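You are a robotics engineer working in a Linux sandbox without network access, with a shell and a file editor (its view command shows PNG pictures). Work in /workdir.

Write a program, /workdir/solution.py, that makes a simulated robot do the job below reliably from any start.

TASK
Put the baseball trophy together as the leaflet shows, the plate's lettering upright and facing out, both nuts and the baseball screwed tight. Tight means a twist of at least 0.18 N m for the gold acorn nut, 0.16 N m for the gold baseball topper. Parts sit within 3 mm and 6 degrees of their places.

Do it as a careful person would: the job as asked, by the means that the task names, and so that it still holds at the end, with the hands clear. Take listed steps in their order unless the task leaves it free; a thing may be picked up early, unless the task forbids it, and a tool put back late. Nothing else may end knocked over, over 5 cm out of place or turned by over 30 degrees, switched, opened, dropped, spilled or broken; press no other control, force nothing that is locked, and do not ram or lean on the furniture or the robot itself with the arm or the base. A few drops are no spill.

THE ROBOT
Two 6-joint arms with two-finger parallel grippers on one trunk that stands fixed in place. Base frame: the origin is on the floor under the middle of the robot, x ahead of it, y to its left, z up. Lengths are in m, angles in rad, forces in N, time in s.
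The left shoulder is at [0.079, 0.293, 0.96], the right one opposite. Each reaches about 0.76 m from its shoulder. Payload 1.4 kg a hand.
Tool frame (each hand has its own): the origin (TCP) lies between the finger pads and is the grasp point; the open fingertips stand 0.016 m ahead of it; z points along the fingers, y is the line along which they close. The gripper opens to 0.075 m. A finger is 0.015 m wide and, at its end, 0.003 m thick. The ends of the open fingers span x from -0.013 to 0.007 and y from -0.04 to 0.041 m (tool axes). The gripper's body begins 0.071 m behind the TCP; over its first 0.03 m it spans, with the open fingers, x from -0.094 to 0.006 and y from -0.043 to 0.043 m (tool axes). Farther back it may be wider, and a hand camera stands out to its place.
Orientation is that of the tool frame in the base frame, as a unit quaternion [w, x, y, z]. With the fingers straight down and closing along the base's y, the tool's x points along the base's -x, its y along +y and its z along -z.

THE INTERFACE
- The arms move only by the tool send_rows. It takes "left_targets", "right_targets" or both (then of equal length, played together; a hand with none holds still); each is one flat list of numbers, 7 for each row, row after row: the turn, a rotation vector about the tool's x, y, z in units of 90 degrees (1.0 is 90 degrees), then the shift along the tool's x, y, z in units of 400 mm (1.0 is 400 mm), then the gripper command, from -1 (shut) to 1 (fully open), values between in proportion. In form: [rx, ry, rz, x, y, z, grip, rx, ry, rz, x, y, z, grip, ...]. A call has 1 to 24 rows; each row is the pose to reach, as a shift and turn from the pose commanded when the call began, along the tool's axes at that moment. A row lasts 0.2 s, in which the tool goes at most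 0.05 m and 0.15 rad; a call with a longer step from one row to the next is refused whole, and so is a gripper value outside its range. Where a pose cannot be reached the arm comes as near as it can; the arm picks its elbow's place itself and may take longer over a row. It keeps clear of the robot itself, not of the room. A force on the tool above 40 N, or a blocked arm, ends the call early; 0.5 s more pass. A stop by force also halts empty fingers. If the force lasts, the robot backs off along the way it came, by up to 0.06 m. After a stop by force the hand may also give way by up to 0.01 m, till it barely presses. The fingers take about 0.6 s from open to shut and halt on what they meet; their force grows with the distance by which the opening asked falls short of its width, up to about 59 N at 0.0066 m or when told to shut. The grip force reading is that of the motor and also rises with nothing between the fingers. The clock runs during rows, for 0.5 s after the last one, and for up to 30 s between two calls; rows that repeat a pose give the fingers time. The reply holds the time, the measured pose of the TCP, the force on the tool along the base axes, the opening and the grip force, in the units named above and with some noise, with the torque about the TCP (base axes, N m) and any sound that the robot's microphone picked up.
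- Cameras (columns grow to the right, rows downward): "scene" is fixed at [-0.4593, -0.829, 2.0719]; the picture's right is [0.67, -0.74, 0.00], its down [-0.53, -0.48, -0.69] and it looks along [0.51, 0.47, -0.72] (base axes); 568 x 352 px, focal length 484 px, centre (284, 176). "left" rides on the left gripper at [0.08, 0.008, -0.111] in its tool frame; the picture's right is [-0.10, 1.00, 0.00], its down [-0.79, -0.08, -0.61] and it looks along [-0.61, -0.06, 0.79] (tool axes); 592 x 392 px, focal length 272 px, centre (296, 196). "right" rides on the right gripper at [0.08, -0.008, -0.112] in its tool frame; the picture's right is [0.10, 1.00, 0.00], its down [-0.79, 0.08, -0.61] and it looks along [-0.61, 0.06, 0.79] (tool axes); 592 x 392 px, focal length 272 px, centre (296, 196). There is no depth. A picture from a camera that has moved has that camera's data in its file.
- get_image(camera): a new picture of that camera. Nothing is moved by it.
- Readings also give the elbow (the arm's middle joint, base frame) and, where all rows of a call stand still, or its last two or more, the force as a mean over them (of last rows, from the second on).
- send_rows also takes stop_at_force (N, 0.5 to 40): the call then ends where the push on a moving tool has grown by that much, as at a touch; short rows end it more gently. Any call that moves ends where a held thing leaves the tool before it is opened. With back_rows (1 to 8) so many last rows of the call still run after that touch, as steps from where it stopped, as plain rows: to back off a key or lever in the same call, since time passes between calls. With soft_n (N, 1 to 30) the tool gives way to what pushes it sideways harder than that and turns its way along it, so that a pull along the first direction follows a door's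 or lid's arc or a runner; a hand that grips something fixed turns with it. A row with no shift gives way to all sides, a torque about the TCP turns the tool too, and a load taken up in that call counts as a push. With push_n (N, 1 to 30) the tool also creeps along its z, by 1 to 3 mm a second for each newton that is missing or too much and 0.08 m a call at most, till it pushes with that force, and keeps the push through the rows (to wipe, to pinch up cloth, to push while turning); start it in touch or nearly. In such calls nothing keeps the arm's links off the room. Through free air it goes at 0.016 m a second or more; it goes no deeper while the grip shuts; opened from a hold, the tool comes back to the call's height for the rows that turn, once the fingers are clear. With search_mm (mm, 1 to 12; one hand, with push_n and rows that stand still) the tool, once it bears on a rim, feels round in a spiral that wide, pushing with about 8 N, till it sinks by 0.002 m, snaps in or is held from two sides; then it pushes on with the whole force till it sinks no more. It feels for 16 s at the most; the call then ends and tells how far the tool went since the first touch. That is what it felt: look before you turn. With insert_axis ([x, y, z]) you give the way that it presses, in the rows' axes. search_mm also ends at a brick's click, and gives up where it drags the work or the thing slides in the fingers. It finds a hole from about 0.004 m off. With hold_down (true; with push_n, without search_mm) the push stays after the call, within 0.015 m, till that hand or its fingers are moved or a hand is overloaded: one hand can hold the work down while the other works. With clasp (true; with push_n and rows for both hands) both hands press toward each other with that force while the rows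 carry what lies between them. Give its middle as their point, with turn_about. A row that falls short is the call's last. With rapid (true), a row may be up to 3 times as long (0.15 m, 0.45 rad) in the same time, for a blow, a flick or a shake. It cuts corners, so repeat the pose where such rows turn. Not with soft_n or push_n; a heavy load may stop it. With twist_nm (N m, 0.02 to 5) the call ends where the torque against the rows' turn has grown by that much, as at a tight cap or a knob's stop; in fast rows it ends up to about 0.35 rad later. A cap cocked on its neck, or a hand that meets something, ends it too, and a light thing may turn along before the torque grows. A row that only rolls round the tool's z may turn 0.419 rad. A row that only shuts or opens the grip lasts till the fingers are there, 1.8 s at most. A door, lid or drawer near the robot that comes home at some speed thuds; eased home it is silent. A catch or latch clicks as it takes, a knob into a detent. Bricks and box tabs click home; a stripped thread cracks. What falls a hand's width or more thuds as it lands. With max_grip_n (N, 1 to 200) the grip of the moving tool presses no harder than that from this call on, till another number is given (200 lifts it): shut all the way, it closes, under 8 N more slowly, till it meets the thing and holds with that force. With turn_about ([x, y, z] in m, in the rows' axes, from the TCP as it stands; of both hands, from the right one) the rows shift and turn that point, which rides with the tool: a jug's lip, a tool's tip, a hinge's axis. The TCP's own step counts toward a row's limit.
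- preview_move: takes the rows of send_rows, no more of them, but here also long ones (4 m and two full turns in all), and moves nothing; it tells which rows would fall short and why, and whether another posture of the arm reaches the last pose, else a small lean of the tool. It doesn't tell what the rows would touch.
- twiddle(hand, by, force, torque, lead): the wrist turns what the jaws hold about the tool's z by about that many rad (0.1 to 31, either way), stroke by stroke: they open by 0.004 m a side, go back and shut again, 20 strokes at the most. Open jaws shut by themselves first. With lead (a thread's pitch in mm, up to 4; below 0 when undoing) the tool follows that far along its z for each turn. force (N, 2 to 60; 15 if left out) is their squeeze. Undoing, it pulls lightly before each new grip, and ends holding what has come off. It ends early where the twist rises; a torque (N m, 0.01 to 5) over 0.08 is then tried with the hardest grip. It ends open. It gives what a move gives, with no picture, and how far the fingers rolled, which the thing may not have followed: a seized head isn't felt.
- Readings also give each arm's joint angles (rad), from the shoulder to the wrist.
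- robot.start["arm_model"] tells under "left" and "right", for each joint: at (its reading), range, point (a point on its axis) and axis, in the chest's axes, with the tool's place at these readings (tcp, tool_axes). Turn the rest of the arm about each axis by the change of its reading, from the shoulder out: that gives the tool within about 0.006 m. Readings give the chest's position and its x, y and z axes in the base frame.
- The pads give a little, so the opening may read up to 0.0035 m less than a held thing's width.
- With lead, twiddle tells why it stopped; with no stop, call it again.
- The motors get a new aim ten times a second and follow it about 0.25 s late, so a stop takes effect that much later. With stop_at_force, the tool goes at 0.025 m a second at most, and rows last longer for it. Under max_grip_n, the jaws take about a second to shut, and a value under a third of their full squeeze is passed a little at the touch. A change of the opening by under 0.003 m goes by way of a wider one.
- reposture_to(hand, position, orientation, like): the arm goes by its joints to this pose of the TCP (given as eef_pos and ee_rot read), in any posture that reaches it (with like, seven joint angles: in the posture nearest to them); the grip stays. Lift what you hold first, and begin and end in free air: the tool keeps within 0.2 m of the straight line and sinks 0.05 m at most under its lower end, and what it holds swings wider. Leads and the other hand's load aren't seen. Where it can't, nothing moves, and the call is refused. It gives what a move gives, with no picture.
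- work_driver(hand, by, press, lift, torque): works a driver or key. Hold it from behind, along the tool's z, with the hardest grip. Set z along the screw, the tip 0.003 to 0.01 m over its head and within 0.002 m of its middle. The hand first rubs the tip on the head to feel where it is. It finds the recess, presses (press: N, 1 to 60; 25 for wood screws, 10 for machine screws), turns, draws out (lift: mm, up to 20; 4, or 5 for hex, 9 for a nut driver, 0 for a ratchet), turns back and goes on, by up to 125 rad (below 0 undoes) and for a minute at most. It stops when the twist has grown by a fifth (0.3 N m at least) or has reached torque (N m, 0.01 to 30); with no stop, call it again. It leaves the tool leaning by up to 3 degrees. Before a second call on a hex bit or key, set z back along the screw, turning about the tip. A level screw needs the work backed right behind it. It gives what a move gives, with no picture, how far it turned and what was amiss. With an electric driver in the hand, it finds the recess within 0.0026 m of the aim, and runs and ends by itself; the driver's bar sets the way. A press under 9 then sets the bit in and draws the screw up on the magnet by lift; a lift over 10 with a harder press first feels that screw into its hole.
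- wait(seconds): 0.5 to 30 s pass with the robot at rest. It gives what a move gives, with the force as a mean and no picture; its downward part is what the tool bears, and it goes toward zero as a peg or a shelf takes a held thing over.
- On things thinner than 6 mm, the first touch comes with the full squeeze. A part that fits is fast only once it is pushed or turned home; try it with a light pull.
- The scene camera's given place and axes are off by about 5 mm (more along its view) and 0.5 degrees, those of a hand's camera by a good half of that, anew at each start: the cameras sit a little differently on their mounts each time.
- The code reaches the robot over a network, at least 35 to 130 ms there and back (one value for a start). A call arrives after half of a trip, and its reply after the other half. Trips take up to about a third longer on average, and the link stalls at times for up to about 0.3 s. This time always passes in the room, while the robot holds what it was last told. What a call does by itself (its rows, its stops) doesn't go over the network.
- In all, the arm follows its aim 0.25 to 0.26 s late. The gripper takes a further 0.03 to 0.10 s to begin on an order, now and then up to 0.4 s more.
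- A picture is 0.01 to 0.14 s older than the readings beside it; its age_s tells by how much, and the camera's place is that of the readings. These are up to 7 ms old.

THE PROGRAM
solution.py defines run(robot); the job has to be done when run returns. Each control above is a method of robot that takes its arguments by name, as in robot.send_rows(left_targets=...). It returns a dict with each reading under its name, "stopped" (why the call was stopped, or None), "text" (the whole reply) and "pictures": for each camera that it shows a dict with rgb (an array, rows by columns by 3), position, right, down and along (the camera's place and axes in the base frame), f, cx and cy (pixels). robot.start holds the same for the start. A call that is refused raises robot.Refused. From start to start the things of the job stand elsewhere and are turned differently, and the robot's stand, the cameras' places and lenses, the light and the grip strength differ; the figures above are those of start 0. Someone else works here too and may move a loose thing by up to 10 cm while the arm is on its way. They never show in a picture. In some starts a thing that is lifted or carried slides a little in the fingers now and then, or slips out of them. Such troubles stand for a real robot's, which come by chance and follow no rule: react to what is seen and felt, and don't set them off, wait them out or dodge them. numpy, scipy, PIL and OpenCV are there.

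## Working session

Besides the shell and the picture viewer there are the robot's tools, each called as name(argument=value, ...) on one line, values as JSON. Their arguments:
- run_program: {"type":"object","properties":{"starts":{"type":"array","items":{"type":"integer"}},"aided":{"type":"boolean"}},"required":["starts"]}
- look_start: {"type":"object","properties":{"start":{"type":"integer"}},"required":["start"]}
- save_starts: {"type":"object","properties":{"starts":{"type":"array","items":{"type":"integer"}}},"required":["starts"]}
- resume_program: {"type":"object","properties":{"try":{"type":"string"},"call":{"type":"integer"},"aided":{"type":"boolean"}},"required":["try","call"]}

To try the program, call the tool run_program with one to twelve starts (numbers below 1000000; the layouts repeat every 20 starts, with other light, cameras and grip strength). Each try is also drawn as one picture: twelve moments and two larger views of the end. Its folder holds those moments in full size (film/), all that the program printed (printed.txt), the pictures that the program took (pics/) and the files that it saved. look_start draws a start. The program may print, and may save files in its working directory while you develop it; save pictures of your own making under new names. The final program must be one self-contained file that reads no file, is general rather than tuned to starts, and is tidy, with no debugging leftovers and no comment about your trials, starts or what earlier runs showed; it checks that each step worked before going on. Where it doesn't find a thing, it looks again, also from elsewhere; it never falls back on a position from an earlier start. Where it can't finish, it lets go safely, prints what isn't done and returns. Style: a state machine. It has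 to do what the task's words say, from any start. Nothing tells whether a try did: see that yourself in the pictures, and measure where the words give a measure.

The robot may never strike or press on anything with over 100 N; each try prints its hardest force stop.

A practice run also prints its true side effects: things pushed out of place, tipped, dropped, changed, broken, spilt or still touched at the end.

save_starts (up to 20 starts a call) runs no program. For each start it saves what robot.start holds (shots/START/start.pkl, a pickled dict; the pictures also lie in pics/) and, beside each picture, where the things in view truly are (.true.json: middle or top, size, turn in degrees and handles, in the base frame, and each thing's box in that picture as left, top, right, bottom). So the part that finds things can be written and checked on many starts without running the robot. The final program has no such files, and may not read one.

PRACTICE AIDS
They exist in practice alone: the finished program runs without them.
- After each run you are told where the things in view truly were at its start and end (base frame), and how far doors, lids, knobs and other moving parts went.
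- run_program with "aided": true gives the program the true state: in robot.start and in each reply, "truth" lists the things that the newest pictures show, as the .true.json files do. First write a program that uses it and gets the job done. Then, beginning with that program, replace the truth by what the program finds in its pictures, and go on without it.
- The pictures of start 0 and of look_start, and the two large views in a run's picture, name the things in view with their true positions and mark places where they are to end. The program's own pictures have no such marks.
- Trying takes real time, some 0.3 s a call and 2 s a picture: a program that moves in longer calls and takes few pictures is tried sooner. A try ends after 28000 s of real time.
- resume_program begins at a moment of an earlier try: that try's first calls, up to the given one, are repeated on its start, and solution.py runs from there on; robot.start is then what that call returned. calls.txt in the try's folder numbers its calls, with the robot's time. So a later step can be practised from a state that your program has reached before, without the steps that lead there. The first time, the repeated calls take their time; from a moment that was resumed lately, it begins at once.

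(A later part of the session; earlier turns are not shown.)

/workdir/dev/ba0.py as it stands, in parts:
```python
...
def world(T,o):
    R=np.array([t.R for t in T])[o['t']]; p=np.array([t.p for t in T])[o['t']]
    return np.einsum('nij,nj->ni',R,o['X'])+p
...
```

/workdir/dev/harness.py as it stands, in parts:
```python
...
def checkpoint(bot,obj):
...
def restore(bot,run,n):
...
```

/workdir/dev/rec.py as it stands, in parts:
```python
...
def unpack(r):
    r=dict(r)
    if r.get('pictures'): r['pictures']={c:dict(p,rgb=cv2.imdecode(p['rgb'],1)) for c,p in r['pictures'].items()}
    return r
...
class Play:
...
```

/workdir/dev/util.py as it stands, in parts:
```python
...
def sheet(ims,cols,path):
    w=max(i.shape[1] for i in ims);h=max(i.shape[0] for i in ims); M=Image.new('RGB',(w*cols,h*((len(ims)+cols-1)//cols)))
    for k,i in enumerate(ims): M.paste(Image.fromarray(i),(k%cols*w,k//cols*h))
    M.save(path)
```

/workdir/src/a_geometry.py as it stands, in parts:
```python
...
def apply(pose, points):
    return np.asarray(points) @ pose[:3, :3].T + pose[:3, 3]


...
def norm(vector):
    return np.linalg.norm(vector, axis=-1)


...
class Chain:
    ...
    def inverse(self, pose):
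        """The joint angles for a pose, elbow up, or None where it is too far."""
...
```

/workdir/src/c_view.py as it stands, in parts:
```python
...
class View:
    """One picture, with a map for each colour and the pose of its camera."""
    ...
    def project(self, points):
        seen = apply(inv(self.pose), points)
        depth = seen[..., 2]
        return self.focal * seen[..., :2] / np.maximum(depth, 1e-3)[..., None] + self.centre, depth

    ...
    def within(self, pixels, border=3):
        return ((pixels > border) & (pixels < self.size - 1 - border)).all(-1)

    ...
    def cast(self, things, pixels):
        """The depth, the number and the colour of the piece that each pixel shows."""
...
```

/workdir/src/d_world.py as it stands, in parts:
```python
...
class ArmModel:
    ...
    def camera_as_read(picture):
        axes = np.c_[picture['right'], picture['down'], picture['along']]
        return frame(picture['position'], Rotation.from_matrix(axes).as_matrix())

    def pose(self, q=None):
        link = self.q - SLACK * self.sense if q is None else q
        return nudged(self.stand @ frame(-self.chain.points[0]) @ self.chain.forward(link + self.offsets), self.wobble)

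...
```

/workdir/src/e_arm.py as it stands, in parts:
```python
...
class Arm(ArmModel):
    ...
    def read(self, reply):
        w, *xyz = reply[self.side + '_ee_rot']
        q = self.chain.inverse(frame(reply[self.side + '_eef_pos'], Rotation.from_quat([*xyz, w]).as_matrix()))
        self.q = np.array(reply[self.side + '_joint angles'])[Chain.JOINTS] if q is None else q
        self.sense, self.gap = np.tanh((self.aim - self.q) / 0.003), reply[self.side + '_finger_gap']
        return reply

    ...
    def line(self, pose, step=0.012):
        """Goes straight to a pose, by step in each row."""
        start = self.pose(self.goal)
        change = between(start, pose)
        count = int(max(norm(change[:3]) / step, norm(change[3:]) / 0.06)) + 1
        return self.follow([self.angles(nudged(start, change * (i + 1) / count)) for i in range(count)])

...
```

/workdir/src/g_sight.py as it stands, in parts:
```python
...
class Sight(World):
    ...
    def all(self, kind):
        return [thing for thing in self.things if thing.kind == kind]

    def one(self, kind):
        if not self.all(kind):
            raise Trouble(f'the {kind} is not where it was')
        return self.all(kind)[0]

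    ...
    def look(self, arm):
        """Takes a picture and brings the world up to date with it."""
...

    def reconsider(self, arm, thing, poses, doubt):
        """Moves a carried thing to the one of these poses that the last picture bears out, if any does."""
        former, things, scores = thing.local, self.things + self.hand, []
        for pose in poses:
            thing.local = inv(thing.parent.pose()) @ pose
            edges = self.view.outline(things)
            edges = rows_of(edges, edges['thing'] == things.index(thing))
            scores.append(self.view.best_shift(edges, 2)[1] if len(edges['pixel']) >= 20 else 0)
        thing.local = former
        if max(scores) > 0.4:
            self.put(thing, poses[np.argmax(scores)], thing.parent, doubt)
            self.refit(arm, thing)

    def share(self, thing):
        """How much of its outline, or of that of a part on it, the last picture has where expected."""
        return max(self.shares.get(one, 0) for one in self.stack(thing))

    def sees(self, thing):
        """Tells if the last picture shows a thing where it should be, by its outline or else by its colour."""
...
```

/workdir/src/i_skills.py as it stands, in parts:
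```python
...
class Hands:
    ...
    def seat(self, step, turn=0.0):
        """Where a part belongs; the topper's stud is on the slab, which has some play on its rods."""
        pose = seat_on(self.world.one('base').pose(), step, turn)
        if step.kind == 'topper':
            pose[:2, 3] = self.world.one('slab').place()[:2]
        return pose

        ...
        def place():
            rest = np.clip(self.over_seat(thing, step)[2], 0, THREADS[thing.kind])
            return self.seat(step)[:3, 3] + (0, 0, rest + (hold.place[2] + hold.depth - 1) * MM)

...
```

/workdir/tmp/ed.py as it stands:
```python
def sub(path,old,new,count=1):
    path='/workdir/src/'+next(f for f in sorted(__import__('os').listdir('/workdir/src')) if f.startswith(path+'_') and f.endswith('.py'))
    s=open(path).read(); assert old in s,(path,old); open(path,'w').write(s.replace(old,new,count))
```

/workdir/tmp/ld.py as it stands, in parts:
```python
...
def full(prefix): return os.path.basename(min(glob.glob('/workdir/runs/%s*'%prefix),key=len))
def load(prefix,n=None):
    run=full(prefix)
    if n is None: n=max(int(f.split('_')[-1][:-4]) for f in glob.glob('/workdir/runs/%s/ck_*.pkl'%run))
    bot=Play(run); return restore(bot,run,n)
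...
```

```bash
cd /workdir && for s in 105 107 62 70; do echo "--- $s"; grep -c Trouble runs/048_start$s/trace.txt; grep Trouble runs/048_start$s/trace.txt; done; grep -v 'follow\|grip' runs/048_start62/trace2.txt | cut -c1-110 | awk '/over/{ if($2=="plate") printf "   %s", $0; next} {print}' | head -70
```

```text
--- 105
1
Trouble: the nut is not where it should be
--- 107
1
Trouble: the slab is not where it should be
--- 62
0
--- 70
2
Trouble: the right arm was held up
Trouble: the slab is not where it should be
== tipping -1
616 look r ba0.57 pl0.83 nu0.95 to0.84 ri0.68 co0.97 sl0.87 
618 look r ba0.57 pl0.89 nu0.83 to0.69 ri0.73 co0.89 sl0.94 
620 look r ba0.52 pl0.98 nu0.58 to0.67 ri0.50 co0.94 sl0.90 
622 look r ba0.51 pl0.83 nu0.65 to0.70 co0.91 
== 628 inspect
629 look r ba0.68 pl0.00 nu0.94 to0.84 ri0.71 co0.95 sl0.94 
632 look r ba0.85 bl1.00 ri0.80 nu0.95 to0.79 ri0.93 co0.55 sl0.93 
637 look l ba0.82 bl0.97 ri0.87 nu1.00 to0.78 sl0.88 nu0.82 
639 look l ba0.87 nu0.98 to0.95 ri0.91 co0.78 sl0.91 
641 look l ba0.93 ri1.00 nu0.90 to0.76 sl0.81 nu0.71 
643 look l ba0.94 nu1.00 to0.72 sl0.93 nu0.68 
645 look l ba0.99 bl0.99 pl0.08 nu0.62 to0.90 ri0.96 sl0.96 nu1.00 
647 look l ba0.99 bl0.99 pl0.88 nu0.95 to0.80 ri0.85 sl0.90 nu0.75 
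649 look l ba0.92 bl1.00 pl0.91 ri0.92 to0.84 sl0.86 nu0.78 
651 look l ba0.99 bl1.00 nu0.92 to0.69 ri0.92 sl0.84 nu0.71 
653 look l ba0.85 pl0.16 nu0.93 to0.94 ri0.93 sl0.97 
Not seen in its place: plate
== tipping 1
659 look r ba0.86 bl0.97 pl0.53 ri0.71 nu0.95 to0.77 ri0.87 co0.87 sl0.96 
661 look r ba0.69 bl0.97 pl0.51 ri0.84 nu0.92 to0.74 ri0.77 co0.98 sl0.97 co0.85 
663 look r ba0.70 bl0.96 pl0.56 ri0.89 nu0.94 to0.66 ri0.73 co0.94 sl0.96 co0.84 
665 look r ba0.63 pl0.67 ri0.83 nu0.84 to0.75 ri0.74 co0.84 sl0.95 co0.89 
== 670 inspect
671 look r ba0.85 bl0.90 pl0.03 ri0.71 nu0.97 to0.74 ri0.76 co0.85 sl0.96 
673 look r ba0.99 bl0.99 pl1.00 ri0.68 to0.89 ri0.88 co0.73 sl0.91 co0.79 nu0.95 
675 look r ba0.51 ri0.62 to0.88 sl0.93 nu0.55 
679 look l ba0.98 pl0.86 nu0.88 to0.87 ri0.90 co0.58 sl0.96 nu0.76 
      over plate [ 0.   0.2 -0.4] lean 7.9Trouble: the plate has tipped in its slot
== 680 search
681 look l ba0.98 pl0.73 nu0.85 to0.89 ri0.97 co0.59 sl0.98 nu0.71 
== 681 choose
== 681 straighten
687 look r ba0.75 pl0.85 nu0.94 to0.83 co0.97 sl0.95 
690 look r ba0.67 pl1.00 nu0.81 to0.73 ri0.67 co0.86 sl0.93 
692 look r ba0.67 pl0.96 nu0.62 to0.66 ri0.55 co0.90 sl0.99 
694 look r ba0.64 pl0.98 nu0.70 to0.68 co0.92 
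== 704 confirm
705 look r ba0.84 pl0.85 nu0.92 to0.83 ri0.65 co0.93 sl0.94 
708 look r ba0.90 bl0.98 pl0.83 nu0.75 to1.00 sl1.00 
      over plate [ 3.1 -1.1 -1.3] lean 3.8Trouble: the plate leans in its slot
== 709 search
710 look r ba0.90 bl1.00 pl0.87 nu0.74 to0.96 sl1.00 
== 710 choose
== 710 straighten
714 look r ba0.79 pl0.85 nu0.97 to0.82 ri0.77 co0.98 sl0.94 
717 look r ba0.77 pl0.98 nu0.82 to0.72 ri0.65 co0.85 sl0.98 
721 look r ba0.78 pl1.00 nu0.62 to0.67 ri0.68 co0.94 sl0.90 
723 look r ba0.64 pl0.96 nu0.69 to0.68 co0.92 
== 729 confirm
730 look r ba0.83 pl0.85 nu0.95 to0.81 ri0.71 co0.95 sl0.92 
732 look r ba0.85 pl0.64 ri0.79 to0.69 sl0.86 nu0.69 
      over plate [-0.2 -0.  -1.4] lean 0.2== 732 choose
== 732 inspect
733 look r ba0.83 pl0.63 ri0.82 to0.70 sl0.88 nu0.71 
      over plate [-0.1 -0.1 -1.4] lean 0.1735 look r ba0.98 bl1.00 pl0.97 ri0.81 nu0.98 to0.84 ri0.79 co0.73 sl0.81 co0.47 nu0.83 
The trophy is together.
== tipping -1
741 look r ba0.89 pl0.92 nu0.97 to0.87 ri0.73 co0.93 sl0.96 
744 look r ba0.76 pl0.94 nu0.81 to0.72 ri0.70 co0.87 sl0.97 
746 look r ba0.75 pl0.88 nu0.61 to0.68 ri0.62 co0.94 sl1.00 
748 look r ba0.69 pl0.85 nu0.63 to0.69 co0.91 
== 754 inspect
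755 look r ba0.95 pl0.00 nu0.94 to0.84 ri0.81 co0.93 sl0.93 
760 look l ba0.90 bl0.96 nu0.96 to0.91 ri0.93 co0.60 sl0.95 nu1.00 
762 look l ba0.98 bl1.00 pl0.50 ri0.80 nu1.00 to0.76 ri0.95 sl0.92 
764 look l ba0.98 nu0.96 to0.97 ri0.91 co0.38 sl0.96 
769 look r ba0.97 bl1.00 pl0.69 ri0.77 nu0.96 ri0.89 co0.43 sl0.90 co0.83 nu0.93 
775 look l ba0.95 pl0.00 ri1.00 to0.75 sl0.72 nu0.76 
777 look l ba0.97 bl0.89 pl0.61 ri0.85 nu1.00 to0.76 sl0.83 nu0.79 
```

```bash
cd /workdir && cat tmp/pics.py; grep -v 'follow\|grip' runs/048_start62/trace2.txt | cut -c1-110 | awk '/over/{ if($2=="plate") printf "   %s", $0; next} {print}' | sed -n '70,90p'; for s in 105 107 70; do echo "--- $s"; grep -B7 -A1 Trouble runs/048_start$s/trace.txt | grep -v 'over\|follow' | cut -c1-150; done
```

```text
from ld import *
# pics.py RUN calls [cols]: the raw pictures of these calls, turned upright
bot=Play(full(sys.argv[1])); first=min(int(f.split('_')[-1][:-4]) for f in glob.glob('/workdir/runs/%s/ck_*.pkl'%full(sys.argv[1]))); ims=[]
for c in sys.argv[2].split(','):
    r=unpack(bot.log[int(c)-first][2]); ims.append(np.ascontiguousarray(list(r['pictures'].values())[0]['rgb'][::-1,::-1]))
sheet(ims,int(sys.argv[3]) if sys.argv[3:] else 3,'/workdir/tmp/b.png')
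777 look l ba0.97 bl0.89 pl0.61 ri0.85 nu1.00 to0.76 sl0.83 nu0.79 
782 look r ba0.86 bl1.00 nu0.97 to0.79 ri0.86 sl0.93 
784 look r ba0.75 ri0.64 to0.77 sl0.75 co0.65 nu0.71 
786 look r ba0.83 pl0.65 ri0.59 to0.82 sl0.88 co0.50 nu0.62 
790 look l ba0.95 bl0.97 ri0.95 nu1.00 to0.83 sl0.89 nu0.88 
Not seen in its place: plate
== tipping 1
796 look r ba0.98 bl0.91 pl0.40 ri0.80 nu0.97 to0.76 ri0.86 co0.88 sl0.95 
798 look r ba0.90 bl1.00 pl0.51 ri0.96 nu0.94 to0.69 ri0.81 co0.91 sl0.94 co0.82 
800 look r ba0.87 bl0.96 pl0.51 ri0.89 nu0.95 to0.69 ri0.81 co0.92 sl0.94 co0.84 
802 look r ba0.84 bl0.95 pl0.56 ri0.86 nu0.83 to0.78 ri0.79 co0.88 sl0.97 co0.92 
== 808 inspect
809 look r ba0.95 bl0.84 pl0.00 ri0.65 nu0.99 to0.77 ri0.70 co0.85 sl0.96 
812 look r ba0.91 bl0.99 nu0.98 ri0.93 co0.60 sl0.86 co0.83 nu0.97 
814 look r ba0.93 bl0.98 pl1.00 nu0.97 to0.74 sl0.91 
816 look r ba0.99 bl1.00 ri0.67 nu1.00 ri0.85 co0.68 sl0.91 co0.87 nu1.00 
818 look r ba0.98 pl0.59 ri0.74 to0.87 sl0.73 co0.61 nu0.91 
      over plate [-0.4 -0.6 -0.5] lean 8.5Trouble: the plate has tipped in its slot
== 819 search
820 look r ba0.96 pl0.48 ri0.74 to0.85 sl0.71 co0.64 nu0.91 
== 820 choose
--- 105
407 look r ba0.98 nu0.79 to0.94 ri0.95 nu0.94 sl0.84 ri0.92 bl1.00 pl0.76 
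== 407 choose
== 407 fetch nut right [0.57 0.04] tilt 40 ferry [ 0.46 -0.22]
410 look r to0.67 nu0.00 bl0.97 nu0.98 
Trouble: the nut is not where it should be
--- 107
25 look l ri1.00 
== 25 choose
== 25 relocate
== 25 fetch slab right [ 0.42 -0.36] tilt 0 ferry [ 0.44 -0.54]
29 look r ba0.76 co1.00 ri0.90 sl0.00 sl0.93 
Trouble: the slab is not where it should be
--- 70
34 settle r err [-0.3  0.6  0.9] [ 0.2 -0.2  0.1] trim [ 0  1 -6  0  0  0] F [ 1. -1.  1.]
36 grip gap 4.8 59.5
38 look r ba0.93 sl0.59 | held [-1.9  0.  28. ] [  0.2   0.1 110.5]
== 38 ferry
  ! 39 send_rows stopped in row 8 (right hand): the held thing left the tool; the commanded pose is now the measured one {}
Trouble: the right arm was held up
--
310 look r sl0.95 
313 settle r err [-1.2 -0.6 -1.1] [ 0.2 -0.   0. ] trim [  2   3 -14   8   0   4] F [-1.  1.  1.]
315 grip gap 4.6 59.2
317 look r ba0.00 sl0.00 | held [-2.2 -0.1 28.4] [-0.9 -0.4 89.9]
Trouble: the slab is not where it should be
```

```bash
cd /workdir && cat > tmp/t53.py <<'E'
# zoomed crops round the plate for some calls of a run: t53.py RUN calls
from ld import *
run=full(sys.argv[1]); bot=Play(run); job=load(run); ims=[]
for c in map(int,sys.argv[2].split(',')):
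    name,a,r=bot.log[c]; r=unpack(r); side,p=list(r['pictures'].items())[0]
    arm=[x for x in job.arms if x.side==side][0]
    arm.q=arm.chain.inverse(arm.camera_as_read(p)@inv(arm.given_mount)); v=View(p); v.pose=arm.pose()@arm.mount
    u,d=v.project(apply(job.seat(PLATE),(0,0,0.02))); h=int(0.06*v.focal/d); x,y=np.rint(u).astype(int)
    im=np.pad(p['rgb'],((300,300),(300,300),(0,0)))[y+300-h:y+300+h,x+300-h:x+300+h][::-1,::-1]
    im=cv2.resize(np.ascontiguousarray(im),(360,360),interpolation=cv2.INTER_CUBIC)
    eye=apply(inv(job.seat(PLATE)),v.pose[:3,3])
    cv2.putText(im,'%d %s'%(c,np.round(eye*1000).astype(int)),(4,16),0,0.5,(255,255,0),1); ims.append(im)
sheet(ims,4,'/workdir/tmp/b.png')
E
cd tmp && python t53.py 048_start62 622,629,645,647,649,653,762,769,777,786,679,818
```

```text
(no output)
```

View /workdir/tmp/b.png

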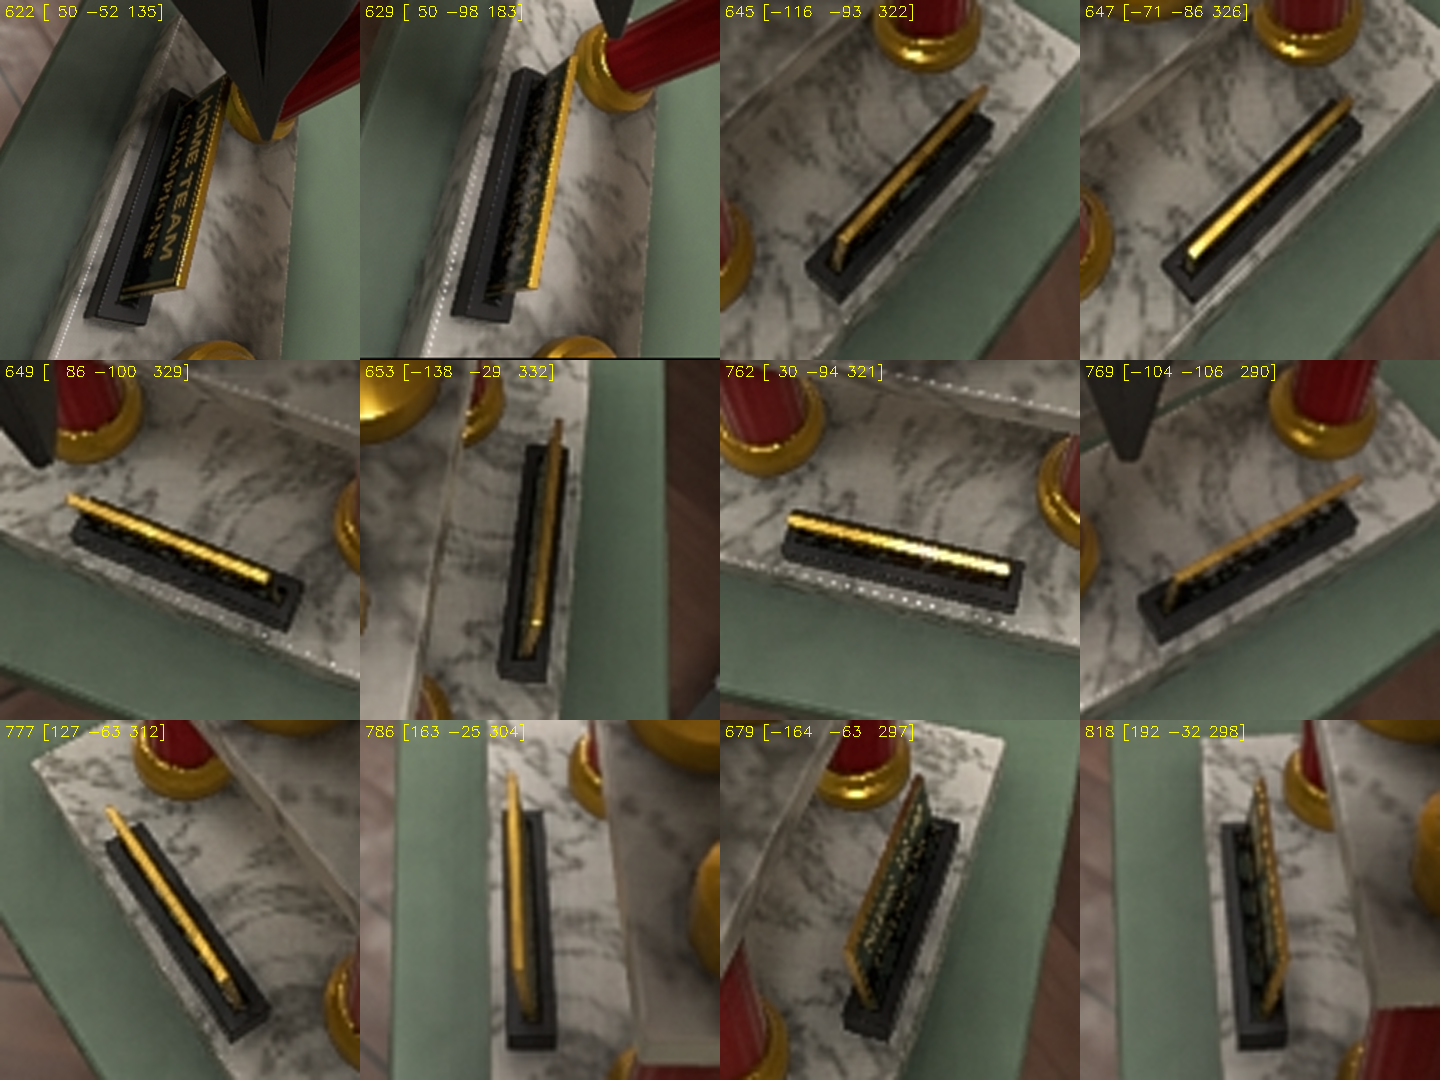

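```bash
cd /workdir/tmp && python - <<'E'
from ed import sub
import re
s=open('/workdir/src/g_sight.py').read()
a=s.index('    def reconsider'); b=s.index('    def share(self')
s=s[:a]+'''    def slant(self, seat):
        """How far behind its place the last picture shows the top edge of the plate, or None where it does not."""
        view, shifts = self.view, np.arange(-20, 21) * 0.5 * MM
        pixels, depth = view.project(apply(seat, list(itertools.product(np.linspace(-0.03, 0.03, 25), shifts, [0.04]))))
        nearest, _, colour = view.cast([thing for thing in self.things + self.hand if thing.kind != 'plate'], pixels)
        shown = (view.within(pixels) & (nearest > depth) & (colour != GOLD)).reshape(25, -1).all(1)
        if shown.sum() < 10 or not self.sees(self.one('base')):
            return None
        gold = np.convolve(view.read(view.maps, GOLD, pixels).reshape(25, -1)[shown].mean(0), np.ones(5) / 5, 'same')
        return shifts[gold.argmax()] if gold.max() > 0.6 else None

'''+s[b:]
open('/workdir/src/g_sight.py','w').write(s)
E
cat > t54.py <<'E'
# the plate's slant in each picture from the last checkpoint(s) of a run on, against the truth
from ld import *
import io,contextlib
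def looks(run,n=None):
    ns=sorted(int(f.split('_')[-1][:-4]) for f in glob.glob('/workdir/runs/%s/ck_*.pkl'%run))
    n=ns[-1] if n is None else max(k for k in ns if k<=n)
    bot=Play(run); job=restore(bot,run,n); bot.n0=0
    for k in range(n+1,len(bot.log)):
        name,a,r=bot.log[k]
        if name=='get_image':
            arm=[x for x in job.arms if x.side==a['camera']][0]; bot.k=k-1; job.world.look(arm); yield k,bot,job,arm
        elif 'refused' not in r:
            for arm in job.arms:
                if arm.side+'_targets' in a: arm.read(r); arm.sense*=0
if __name__=='__main__':
  for r in sum((sorted(glob.glob('/workdir/runs/%s*'%p)) for p in sys.argv[1:]),[]):
    run=os.path.basename(r); out=[]; last=None
    for k,bot,job,arm in looks(run):
        if PLATE not in job.mounted: break
        t={x['name']:x for x in bot.truth}; p=t.get('lettered plate')
        seat=job.seat(PLATE); s=job.world.slant(seat)
        tr=p and p['tilt']
        if tr!=last and tr is not None: out.append('[%s]'%tr); last=tr
        out.append('-' if s is None else '%.1f'%(s*1000))
    print(run[-11:],' '.join(out),flush=True)
E
timeout 570 python t54.py 048_ 047_start107
```

```text
48_start105 [0] - 0.0 -1.0 0.5 -1.5 -1.5 -2.5 -1.0 - -1.0 - -2.5 -1.5 -1.0 -1.0 -2.0 - -1.5 -1.5 -2.0 -1.5 -1.5 [9] 2.5 3.0 3.0 2.5 4.0 4.0 4.0 2.5 5.0 2.5 6.0 2.5 3.5 3.0 2.5 3.0 3.0 3.5
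48_start107 [0] - - - - - -5.0 -4.0 -2.0 -2.0 -5.5 - -5.5 -5.5 -5.0 -4.5 [9] 0.0 2.5 1.0 1.0 1.5 1.0 1.5 3.5 3.5 1.0 2.0 - - 1.0 1.5 3.5 3.5 1.0 -1.0 4.5 5.0 2.5 1.0 0.5 1.5 -0.5 - 2.0
048_start62 [0] - -1.5 -1.5 -1.5 -1.5 -1.0 [9] -8.0 -7.5 -8.5 -6.5 -8.0 - -6.0 -6.5 -6.5 -4.5 -6.0 -7.5 -7.0 -7.0 -7.0 2.0 2.5 - - - 2.0 3.5 3.5 4.0 2.0 4.0 4.5 2.0 4.0 4.0 4.0 [0] -3.5 -1.0 -1.0 -2.0 -2.0 -2.0 -1.5 -1.5 [9] -8.0 -7.0 -9.0 -6.5 -7.0 - -5.5 - -5.0 -5.0 - -7.0 -7.0 -7.0 -7.0 1.5 2.5 3.0 2.5 - - 2.0 2.5 4.0 4.0 [0] -2.0 -2.0 -2.5 -0.5 -2.0 -2.0
048_start70 [0] - -2.0 -2.5 -2.5 -2.0 -2.0 [7] -6.5 -4.5 -7.0 -6.0 -5.0 -4.5 -8.0 -5.5 - -4.0 - - -6.0 -6.0 -6.0 -6.5 [0] -3.0 -1.5 -1.5 -1.5 - -3.0 -1.0 -1.0 -1.0 [6] -0.5 - 2.0 2.0 2.0 2.0 [9] -7.5 -8.0 -6.0 - -5.0 -4.0 - -4.5 -4.0 -4.5 -5.0 -7.0 -6.5 -7.0 -7.0 [6] 0.0 - 2.0 2.0 2.0 2.0 2.5 2.5 [0] -2.0 -1.0 - -1.5 -1.5 - -1.0 0.0 -1.0 -2.0 -1.0
47_start107 [0] - -4.5 -2.0 -2.5 - -5.0 -5.0 -4.5 [9] 1.0 - 3.0 1.5 - - - - - - - - - -
```

```bash
cd /workdir/tmp && cat > t55.py <<'E'
from t54 import *
rows=[]
for r in sum((sorted(glob.glob('/workdir/runs/%s*'%p)) for p in sys.argv[1:]),[]):
    run=os.path.basename(r)
    for k,bot,job,arm in looks(run):
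        if PLATE not in job.mounted: break
        t={x['name']:x for x in bot.truth}; p=t.get('lettered plate'); W=job.world; view=W.view
        seat=job.seat(PLATE); shifts=np.arange(-30,31)*0.5*MM
        pixels,depth=view.project(apply(seat,list(itertools.product(np.linspace(-0.03,0.03,25),shifts,[0.04]))))
        nearest,_,colour=view.cast([t for t in W.things+W.hand if t.kind!='plate'],pixels)
        shown=(view.within(pixels)&(nearest>depth)&(colour!=GOLD)).reshape(25,-1)
        gold=view.read(view.maps,GOLD,pixels).reshape(25,-1)
        rows.append(dict(run=run,k=k,tilt=p and p['tilt'],centre=p and p['centre'],eye=apply(inv(seat),view.pose[:3,3])-(0,0,.04),shown=shown,gold=gold,base=W.shares.get(W.one('base'),0),z=job.mounted[PLATE].place()[2]-seat[2,3]))
pickle.dump(rows,open('slant.pkl','wb'))
E
timeout 570 python t55.py 048_ 047_start107 042_start6 042_start7; cat > t56.py <<'E'
import pickle,numpy as np,matplotlib; matplotlib.use('Agg'); import matplotlib.pyplot as plt
rows=pickle.load(open('slant.pkl','rb')); sh=np.arange(-30,31)*0.5
fig,ax=plt.subplots(1,2,figsize=(15,8))
for r in rows:
    ok=r['shown'][:,10:51].all(1)
    if ok.sum()<10 or r['tilt'] is None: continue
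    g=r['gold'][ok].mean(0)
    if g[10:51].max()<0.6: continue
    i=np.flatnonzero(g[:51]>0.5).max(); j=i
    while j>0 and g[j-1]>0.5: j-=1
    e=r['eye']; c={0:'g',6:'c',7:'c'}.get(r['tilt'],'r'); t=-e[1]/e[2]
    ax[0].plot(t,sh[i],c+('o' if np.linalg.norm(e)<0.25 else 'x')); ax[1].plot([t,t],[sh[j],sh[i]],c)
ax[0].grid(); ax[1].grid(); plt.tight_layout(); plt.savefig('b.png',dpi=80)
print({r['run'][-8:]:round(r['z']*1000,1) for r in rows})
E
python t56.py
```

```text
Traceback (most recent call last):
  File "/workdir/tmp/t56.py", line 1, in <module>
    import pickle,numpy as np,matplotlib; matplotlib.use('Agg'); import matplotlib.pyplot as plt
    ^^^^^^^^^^^^^^^^^^^^^^^^^^^^^^^^^^^^
ModuleNotFoundError: No module named 'matplotlib'
```

View /workdir/tmp/b.png

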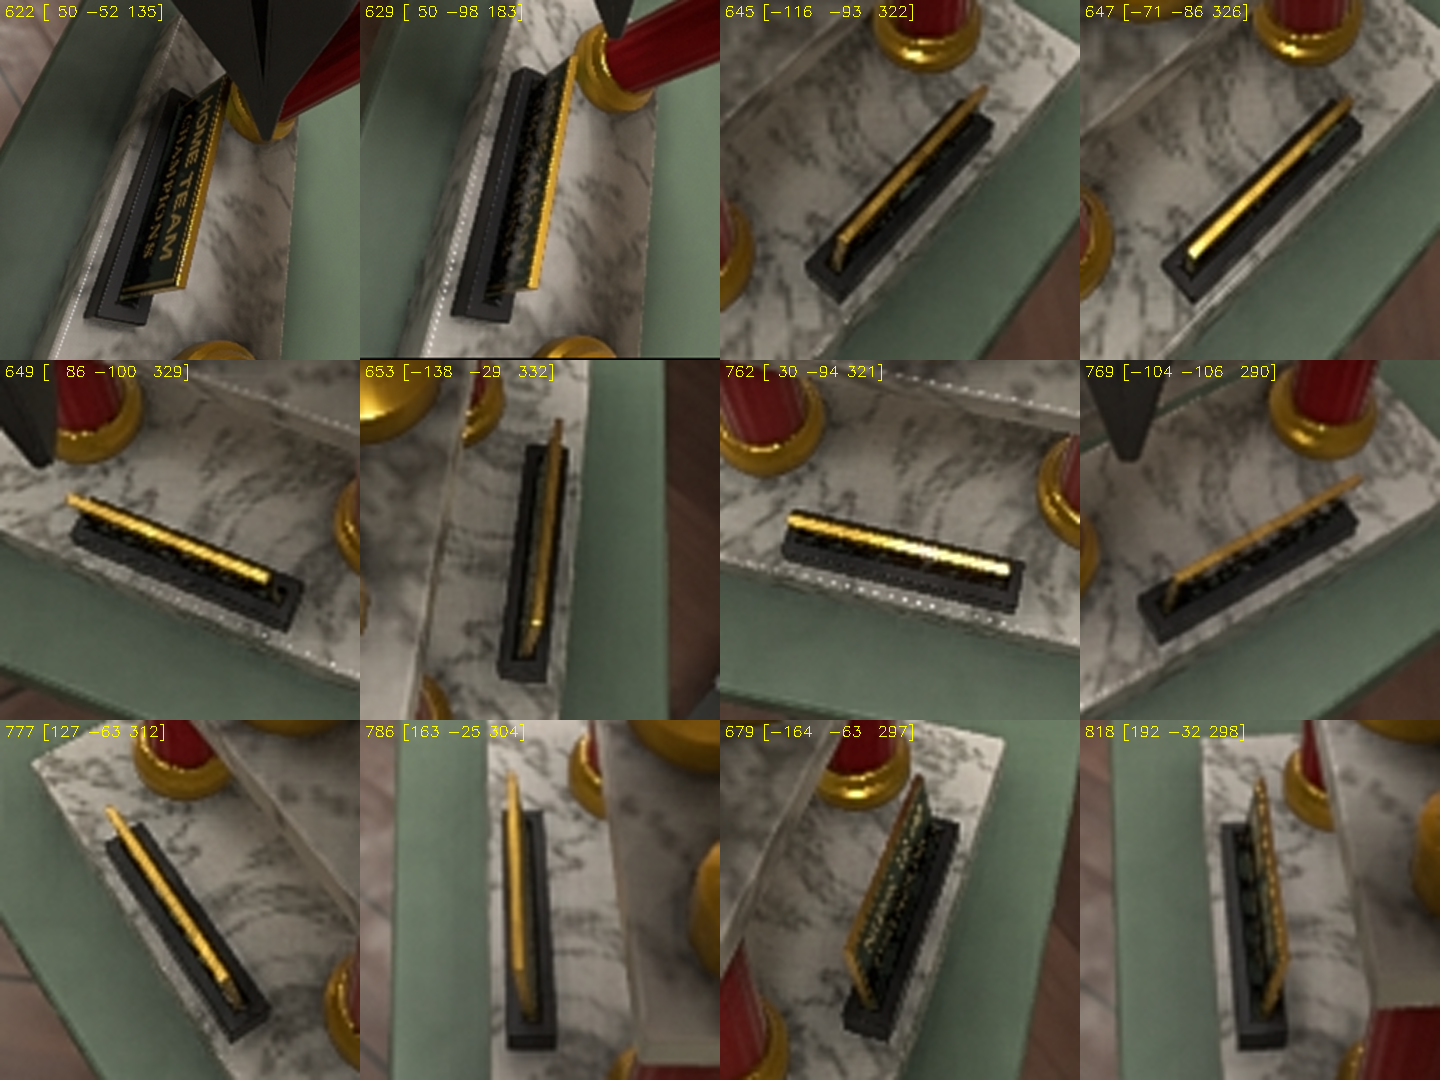

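```bash
cd /workdir/tmp && cat > t56.py <<'E'
import pickle,numpy as np,cv2
rows=pickle.load(open('slant.pkl','rb')); sh=np.arange(-30,31)*0.5
im=np.full((560,900,3),255,np.uint8); P=lambda t,y:(int(60+t*550),int(280-y*25))
for y in range(-10,11,2): cv2.line(im,P(-.1,y),P(1.6,y),(210,)*3); cv2.putText(im,str(y),P(-.1,y),0,.4,(0,0,0))
for t in np.arange(0,1.6,.2): cv2.line(im,P(t,-11),P(t,11),(210,)*3); cv2.putText(im,'%.1f'%t,P(t,-10.5),0,.4,(0,0,0))
for r in rows:
    ok=r['shown'][:,10:51].all(1)
    if ok.sum()<10 or r['tilt'] is None: continue
    g=r['gold'][ok].mean(0)
    if g[10:51].max()<0.6: continue
    i=np.flatnonzero(g[:51]>0.5).max()
    e=r['eye']; c={0:(0,150,0),6:(200,150,0),7:(200,150,0)}.get(r['tilt'],(0,0,255)); t=-e[1]/e[2]
    cv2.circle(im,P(t,sh[i]+np.random.uniform(-.15,.15)),4,c,-1 if np.linalg.norm(e)<0.2 else 1)
cv2.imwrite('b.png',im)
print({r['run'][-8:]:round(r['z']*1000,1) for r in rows})
E
python t56.py
```

```text
{'start105': np.float64(-0.6), 'start107': np.float64(-0.8), '_start62': np.float64(-0.2), '_start70': np.float64(0.0), '_start60': np.float64(-0.2), '_start61': np.float64(-1.0), '_start65': np.float64(0.8), '_start67': np.float64(-0.4), '_start71': np.float64(-0.1), '_start72': np.float64(2.7), '_start73': np.float64(-1.0), '_start74': np.float64(0.1), '_start77': np.float64(-0.2)}
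```

View /workdir/tmp/b.png

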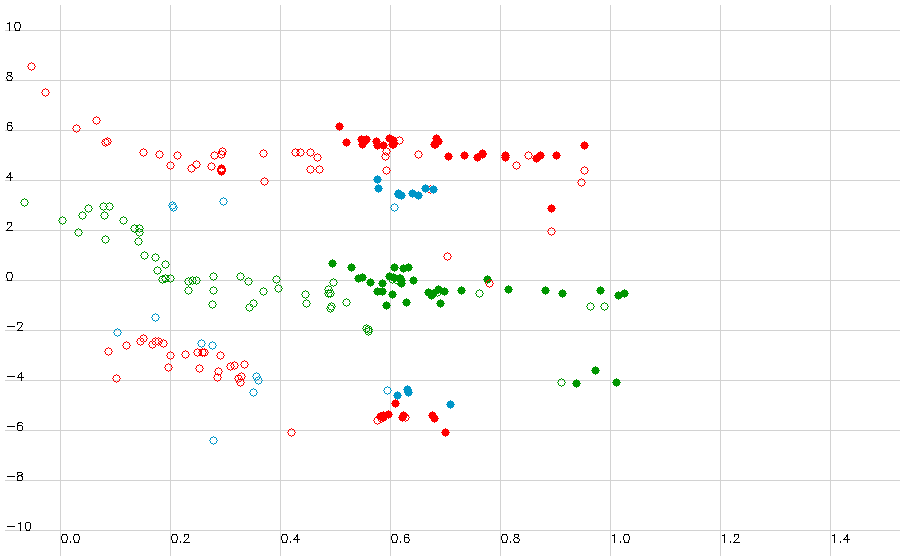

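```bash
cd /workdir/tmp && python - <<'E'
import pickle,numpy as np
rows=pickle.load(open('slant.pkl','rb')); sh=np.arange(-30,31)*0.5
for r in rows:
    ok=r['shown'][:,10:51].all(1)
    if ok.sum()<10 or r['tilt'] is None: continue
    g=r['gold'][ok].mean(0)
    if g[10:51].max()<0.6: continue
    i=np.flatnonzero(g[:51]>0.5).max(); e=r['eye']; t=-e[1]/e[2]
    if t>0.3 and (r['tilt']==0 and sh[i]<-1.5 or r['tilt']>7 and abs(sh[i])<3.1): print(r['run'],r['k'],r['tilt'],sh[i],np.round(e*1000),round(r['base'],2),''.join(str(min(9,int(x*10))) for x in g[10:51]))
E
python t53.py 048_start107 665,668,670,672,676,679,701,705,708,729,734,751
```

```text
048_start107 678 0 -2.0 [-168. -159.  284.] 0.85 00000000012356655420000000000000000000000
048_start107 683 0 -4.0 [  63. -134.  147.] 0.82 76544468998654322222100000000000000000000
048_start107 686 0 -4.0 [  63. -112.  120.] 0.69 76533366899754433333300000000000000000000
048_start107 701 9 2.0 [  63. -132.  148.] 0.83 43334667776544356679976554322221000000000
048_start107 714 9 3.0 [  74. -111.  125.] 0.72 23346777776533345457988786644442000000000
048_start107 753 9 0.0 [  45. -178.  228.] 0.94 12222234455442244676533222111100000000000
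048_start107 768 9 1.0 [  40. -166.  235.] 0.94 00122222344544345679865422110000000000000
047_start107 657 0 -3.5 [  64. -111.  114.] 0.7 66334555799855433444200000000000000000000
047_start107 662 0 -4.0 [  64. -106.  105.] 0.65 65335433698754332234300000000000000000000
042_start65 580 0 -2.0 [-162. -131.  234.] 0.97 00000001238999996320000000000000000000000
042_start74 591 0 -2.0 [-146. -127.  228.] 0.91 00000000000124566320000000000000000000000Traceback (most recent call last):
  File "/workdir/tmp/t53.py", line 5, in <module>
    name,a,r=bot.log[c]; r=unpack(r); side,p=list(r['pictures'].items())[0]
                                             ~~~~~~~~~~~~~~~~~~~~~~~~~~~^^^
IndexError: list index out of range
```

```bash
cd /workdir/tmp && python t53.py 048_start107 678,683,686,701,714,753,768,708
```

```text
(no output)
```

View /workdir/tmp/b.png

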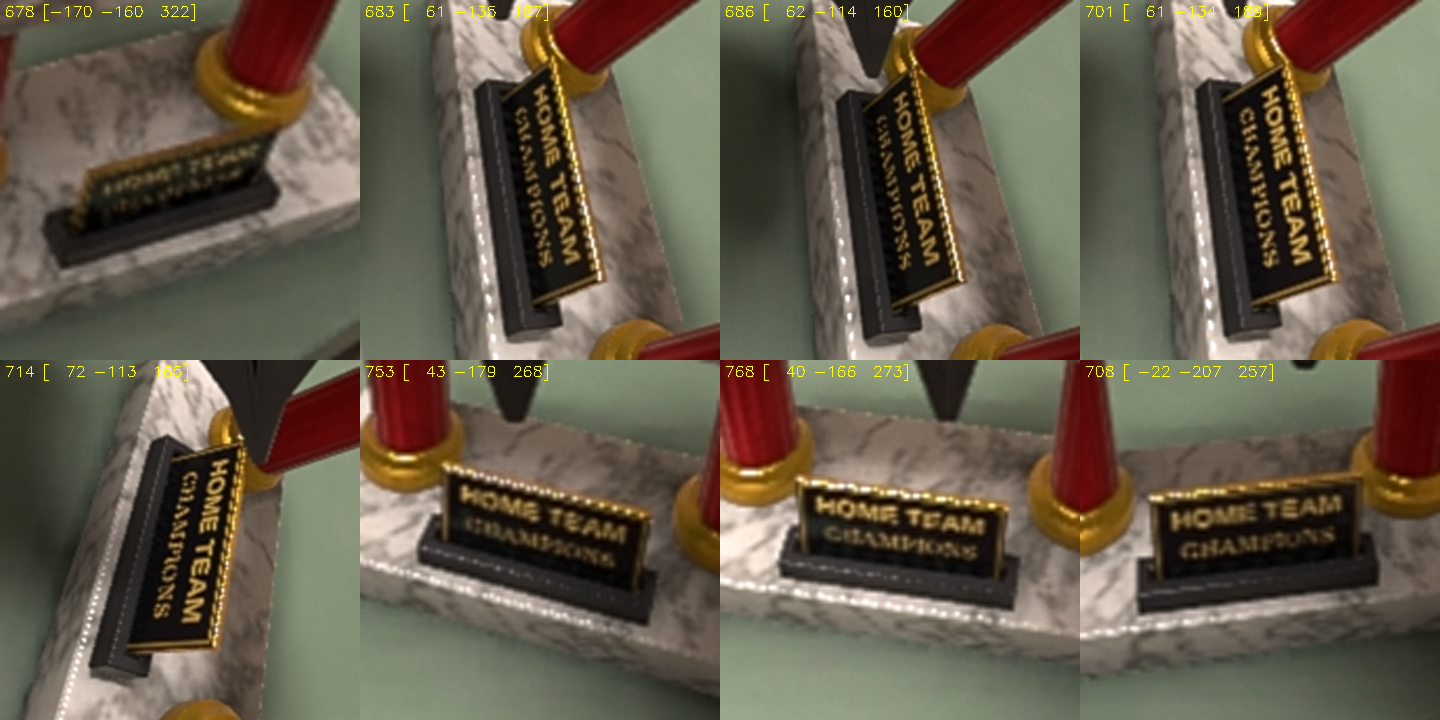

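```bash
cd /workdir/tmp && sed -i "s/gold=gold,/gold=gold,rgb=cv2.remap(view.image,pixels.reshape(25,-1,2).astype(np.float32),None,cv2.INTER_LINEAR),/" t55.py && timeout 570 python t55.py 048_ 047_start107 042_ 038_ && cat > t56.py <<'E'
import pickle,numpy as np,cv2,sys
rows=pickle.load(open('slant.pkl','rb')); sh=np.arange(-30,31)*0.5
ims=[]
for th in (0.15,0.3):
  im=np.full((560,760,3),255,np.uint8); P=lambda t,y:(int(100+t*550),int(280-y*25))
  for y in range(-10,11,2): cv2.line(im,P(-.1,y),P(1.6,y),(210,)*3); cv2.putText(im,str(y),P(-.15,y),0,.4,(0,0,0))
  for t in np.arange(0,1.6,.2): cv2.line(im,P(t,-11),P(t,11),(210,)*3); cv2.putText(im,'%.1f'%t,P(t,-10.5),0,.4,(0,0,0))
  for r in rows:
    ok=r['shown'][:,10:51].all(1)
    if ok.sum()<10 or r['tilt'] is None: continue
    g=(r['rgb'][ok,:,1]-r['rgb'][ok,:,2]).mean(0)[10:51]
    if g.max()<12: continue
    i=np.flatnonzero(g>th*g.max()).max()+10
    e=r['eye']; c={0:(0,150,0),6:(200,150,0),7:(200,150,0)}.get(r['tilt'],(0,0,255)); t=-e[1]/e[2]
    cv2.circle(im,P(t,sh[i]+np.random.uniform(-.15,.15)),4,c,-1 if np.linalg.norm(e)<0.2 else 1)
  ims.append(im)
cv2.imwrite('b.png',np.hstack(ims))
E
python t56.py
```

```text
(no output)
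```

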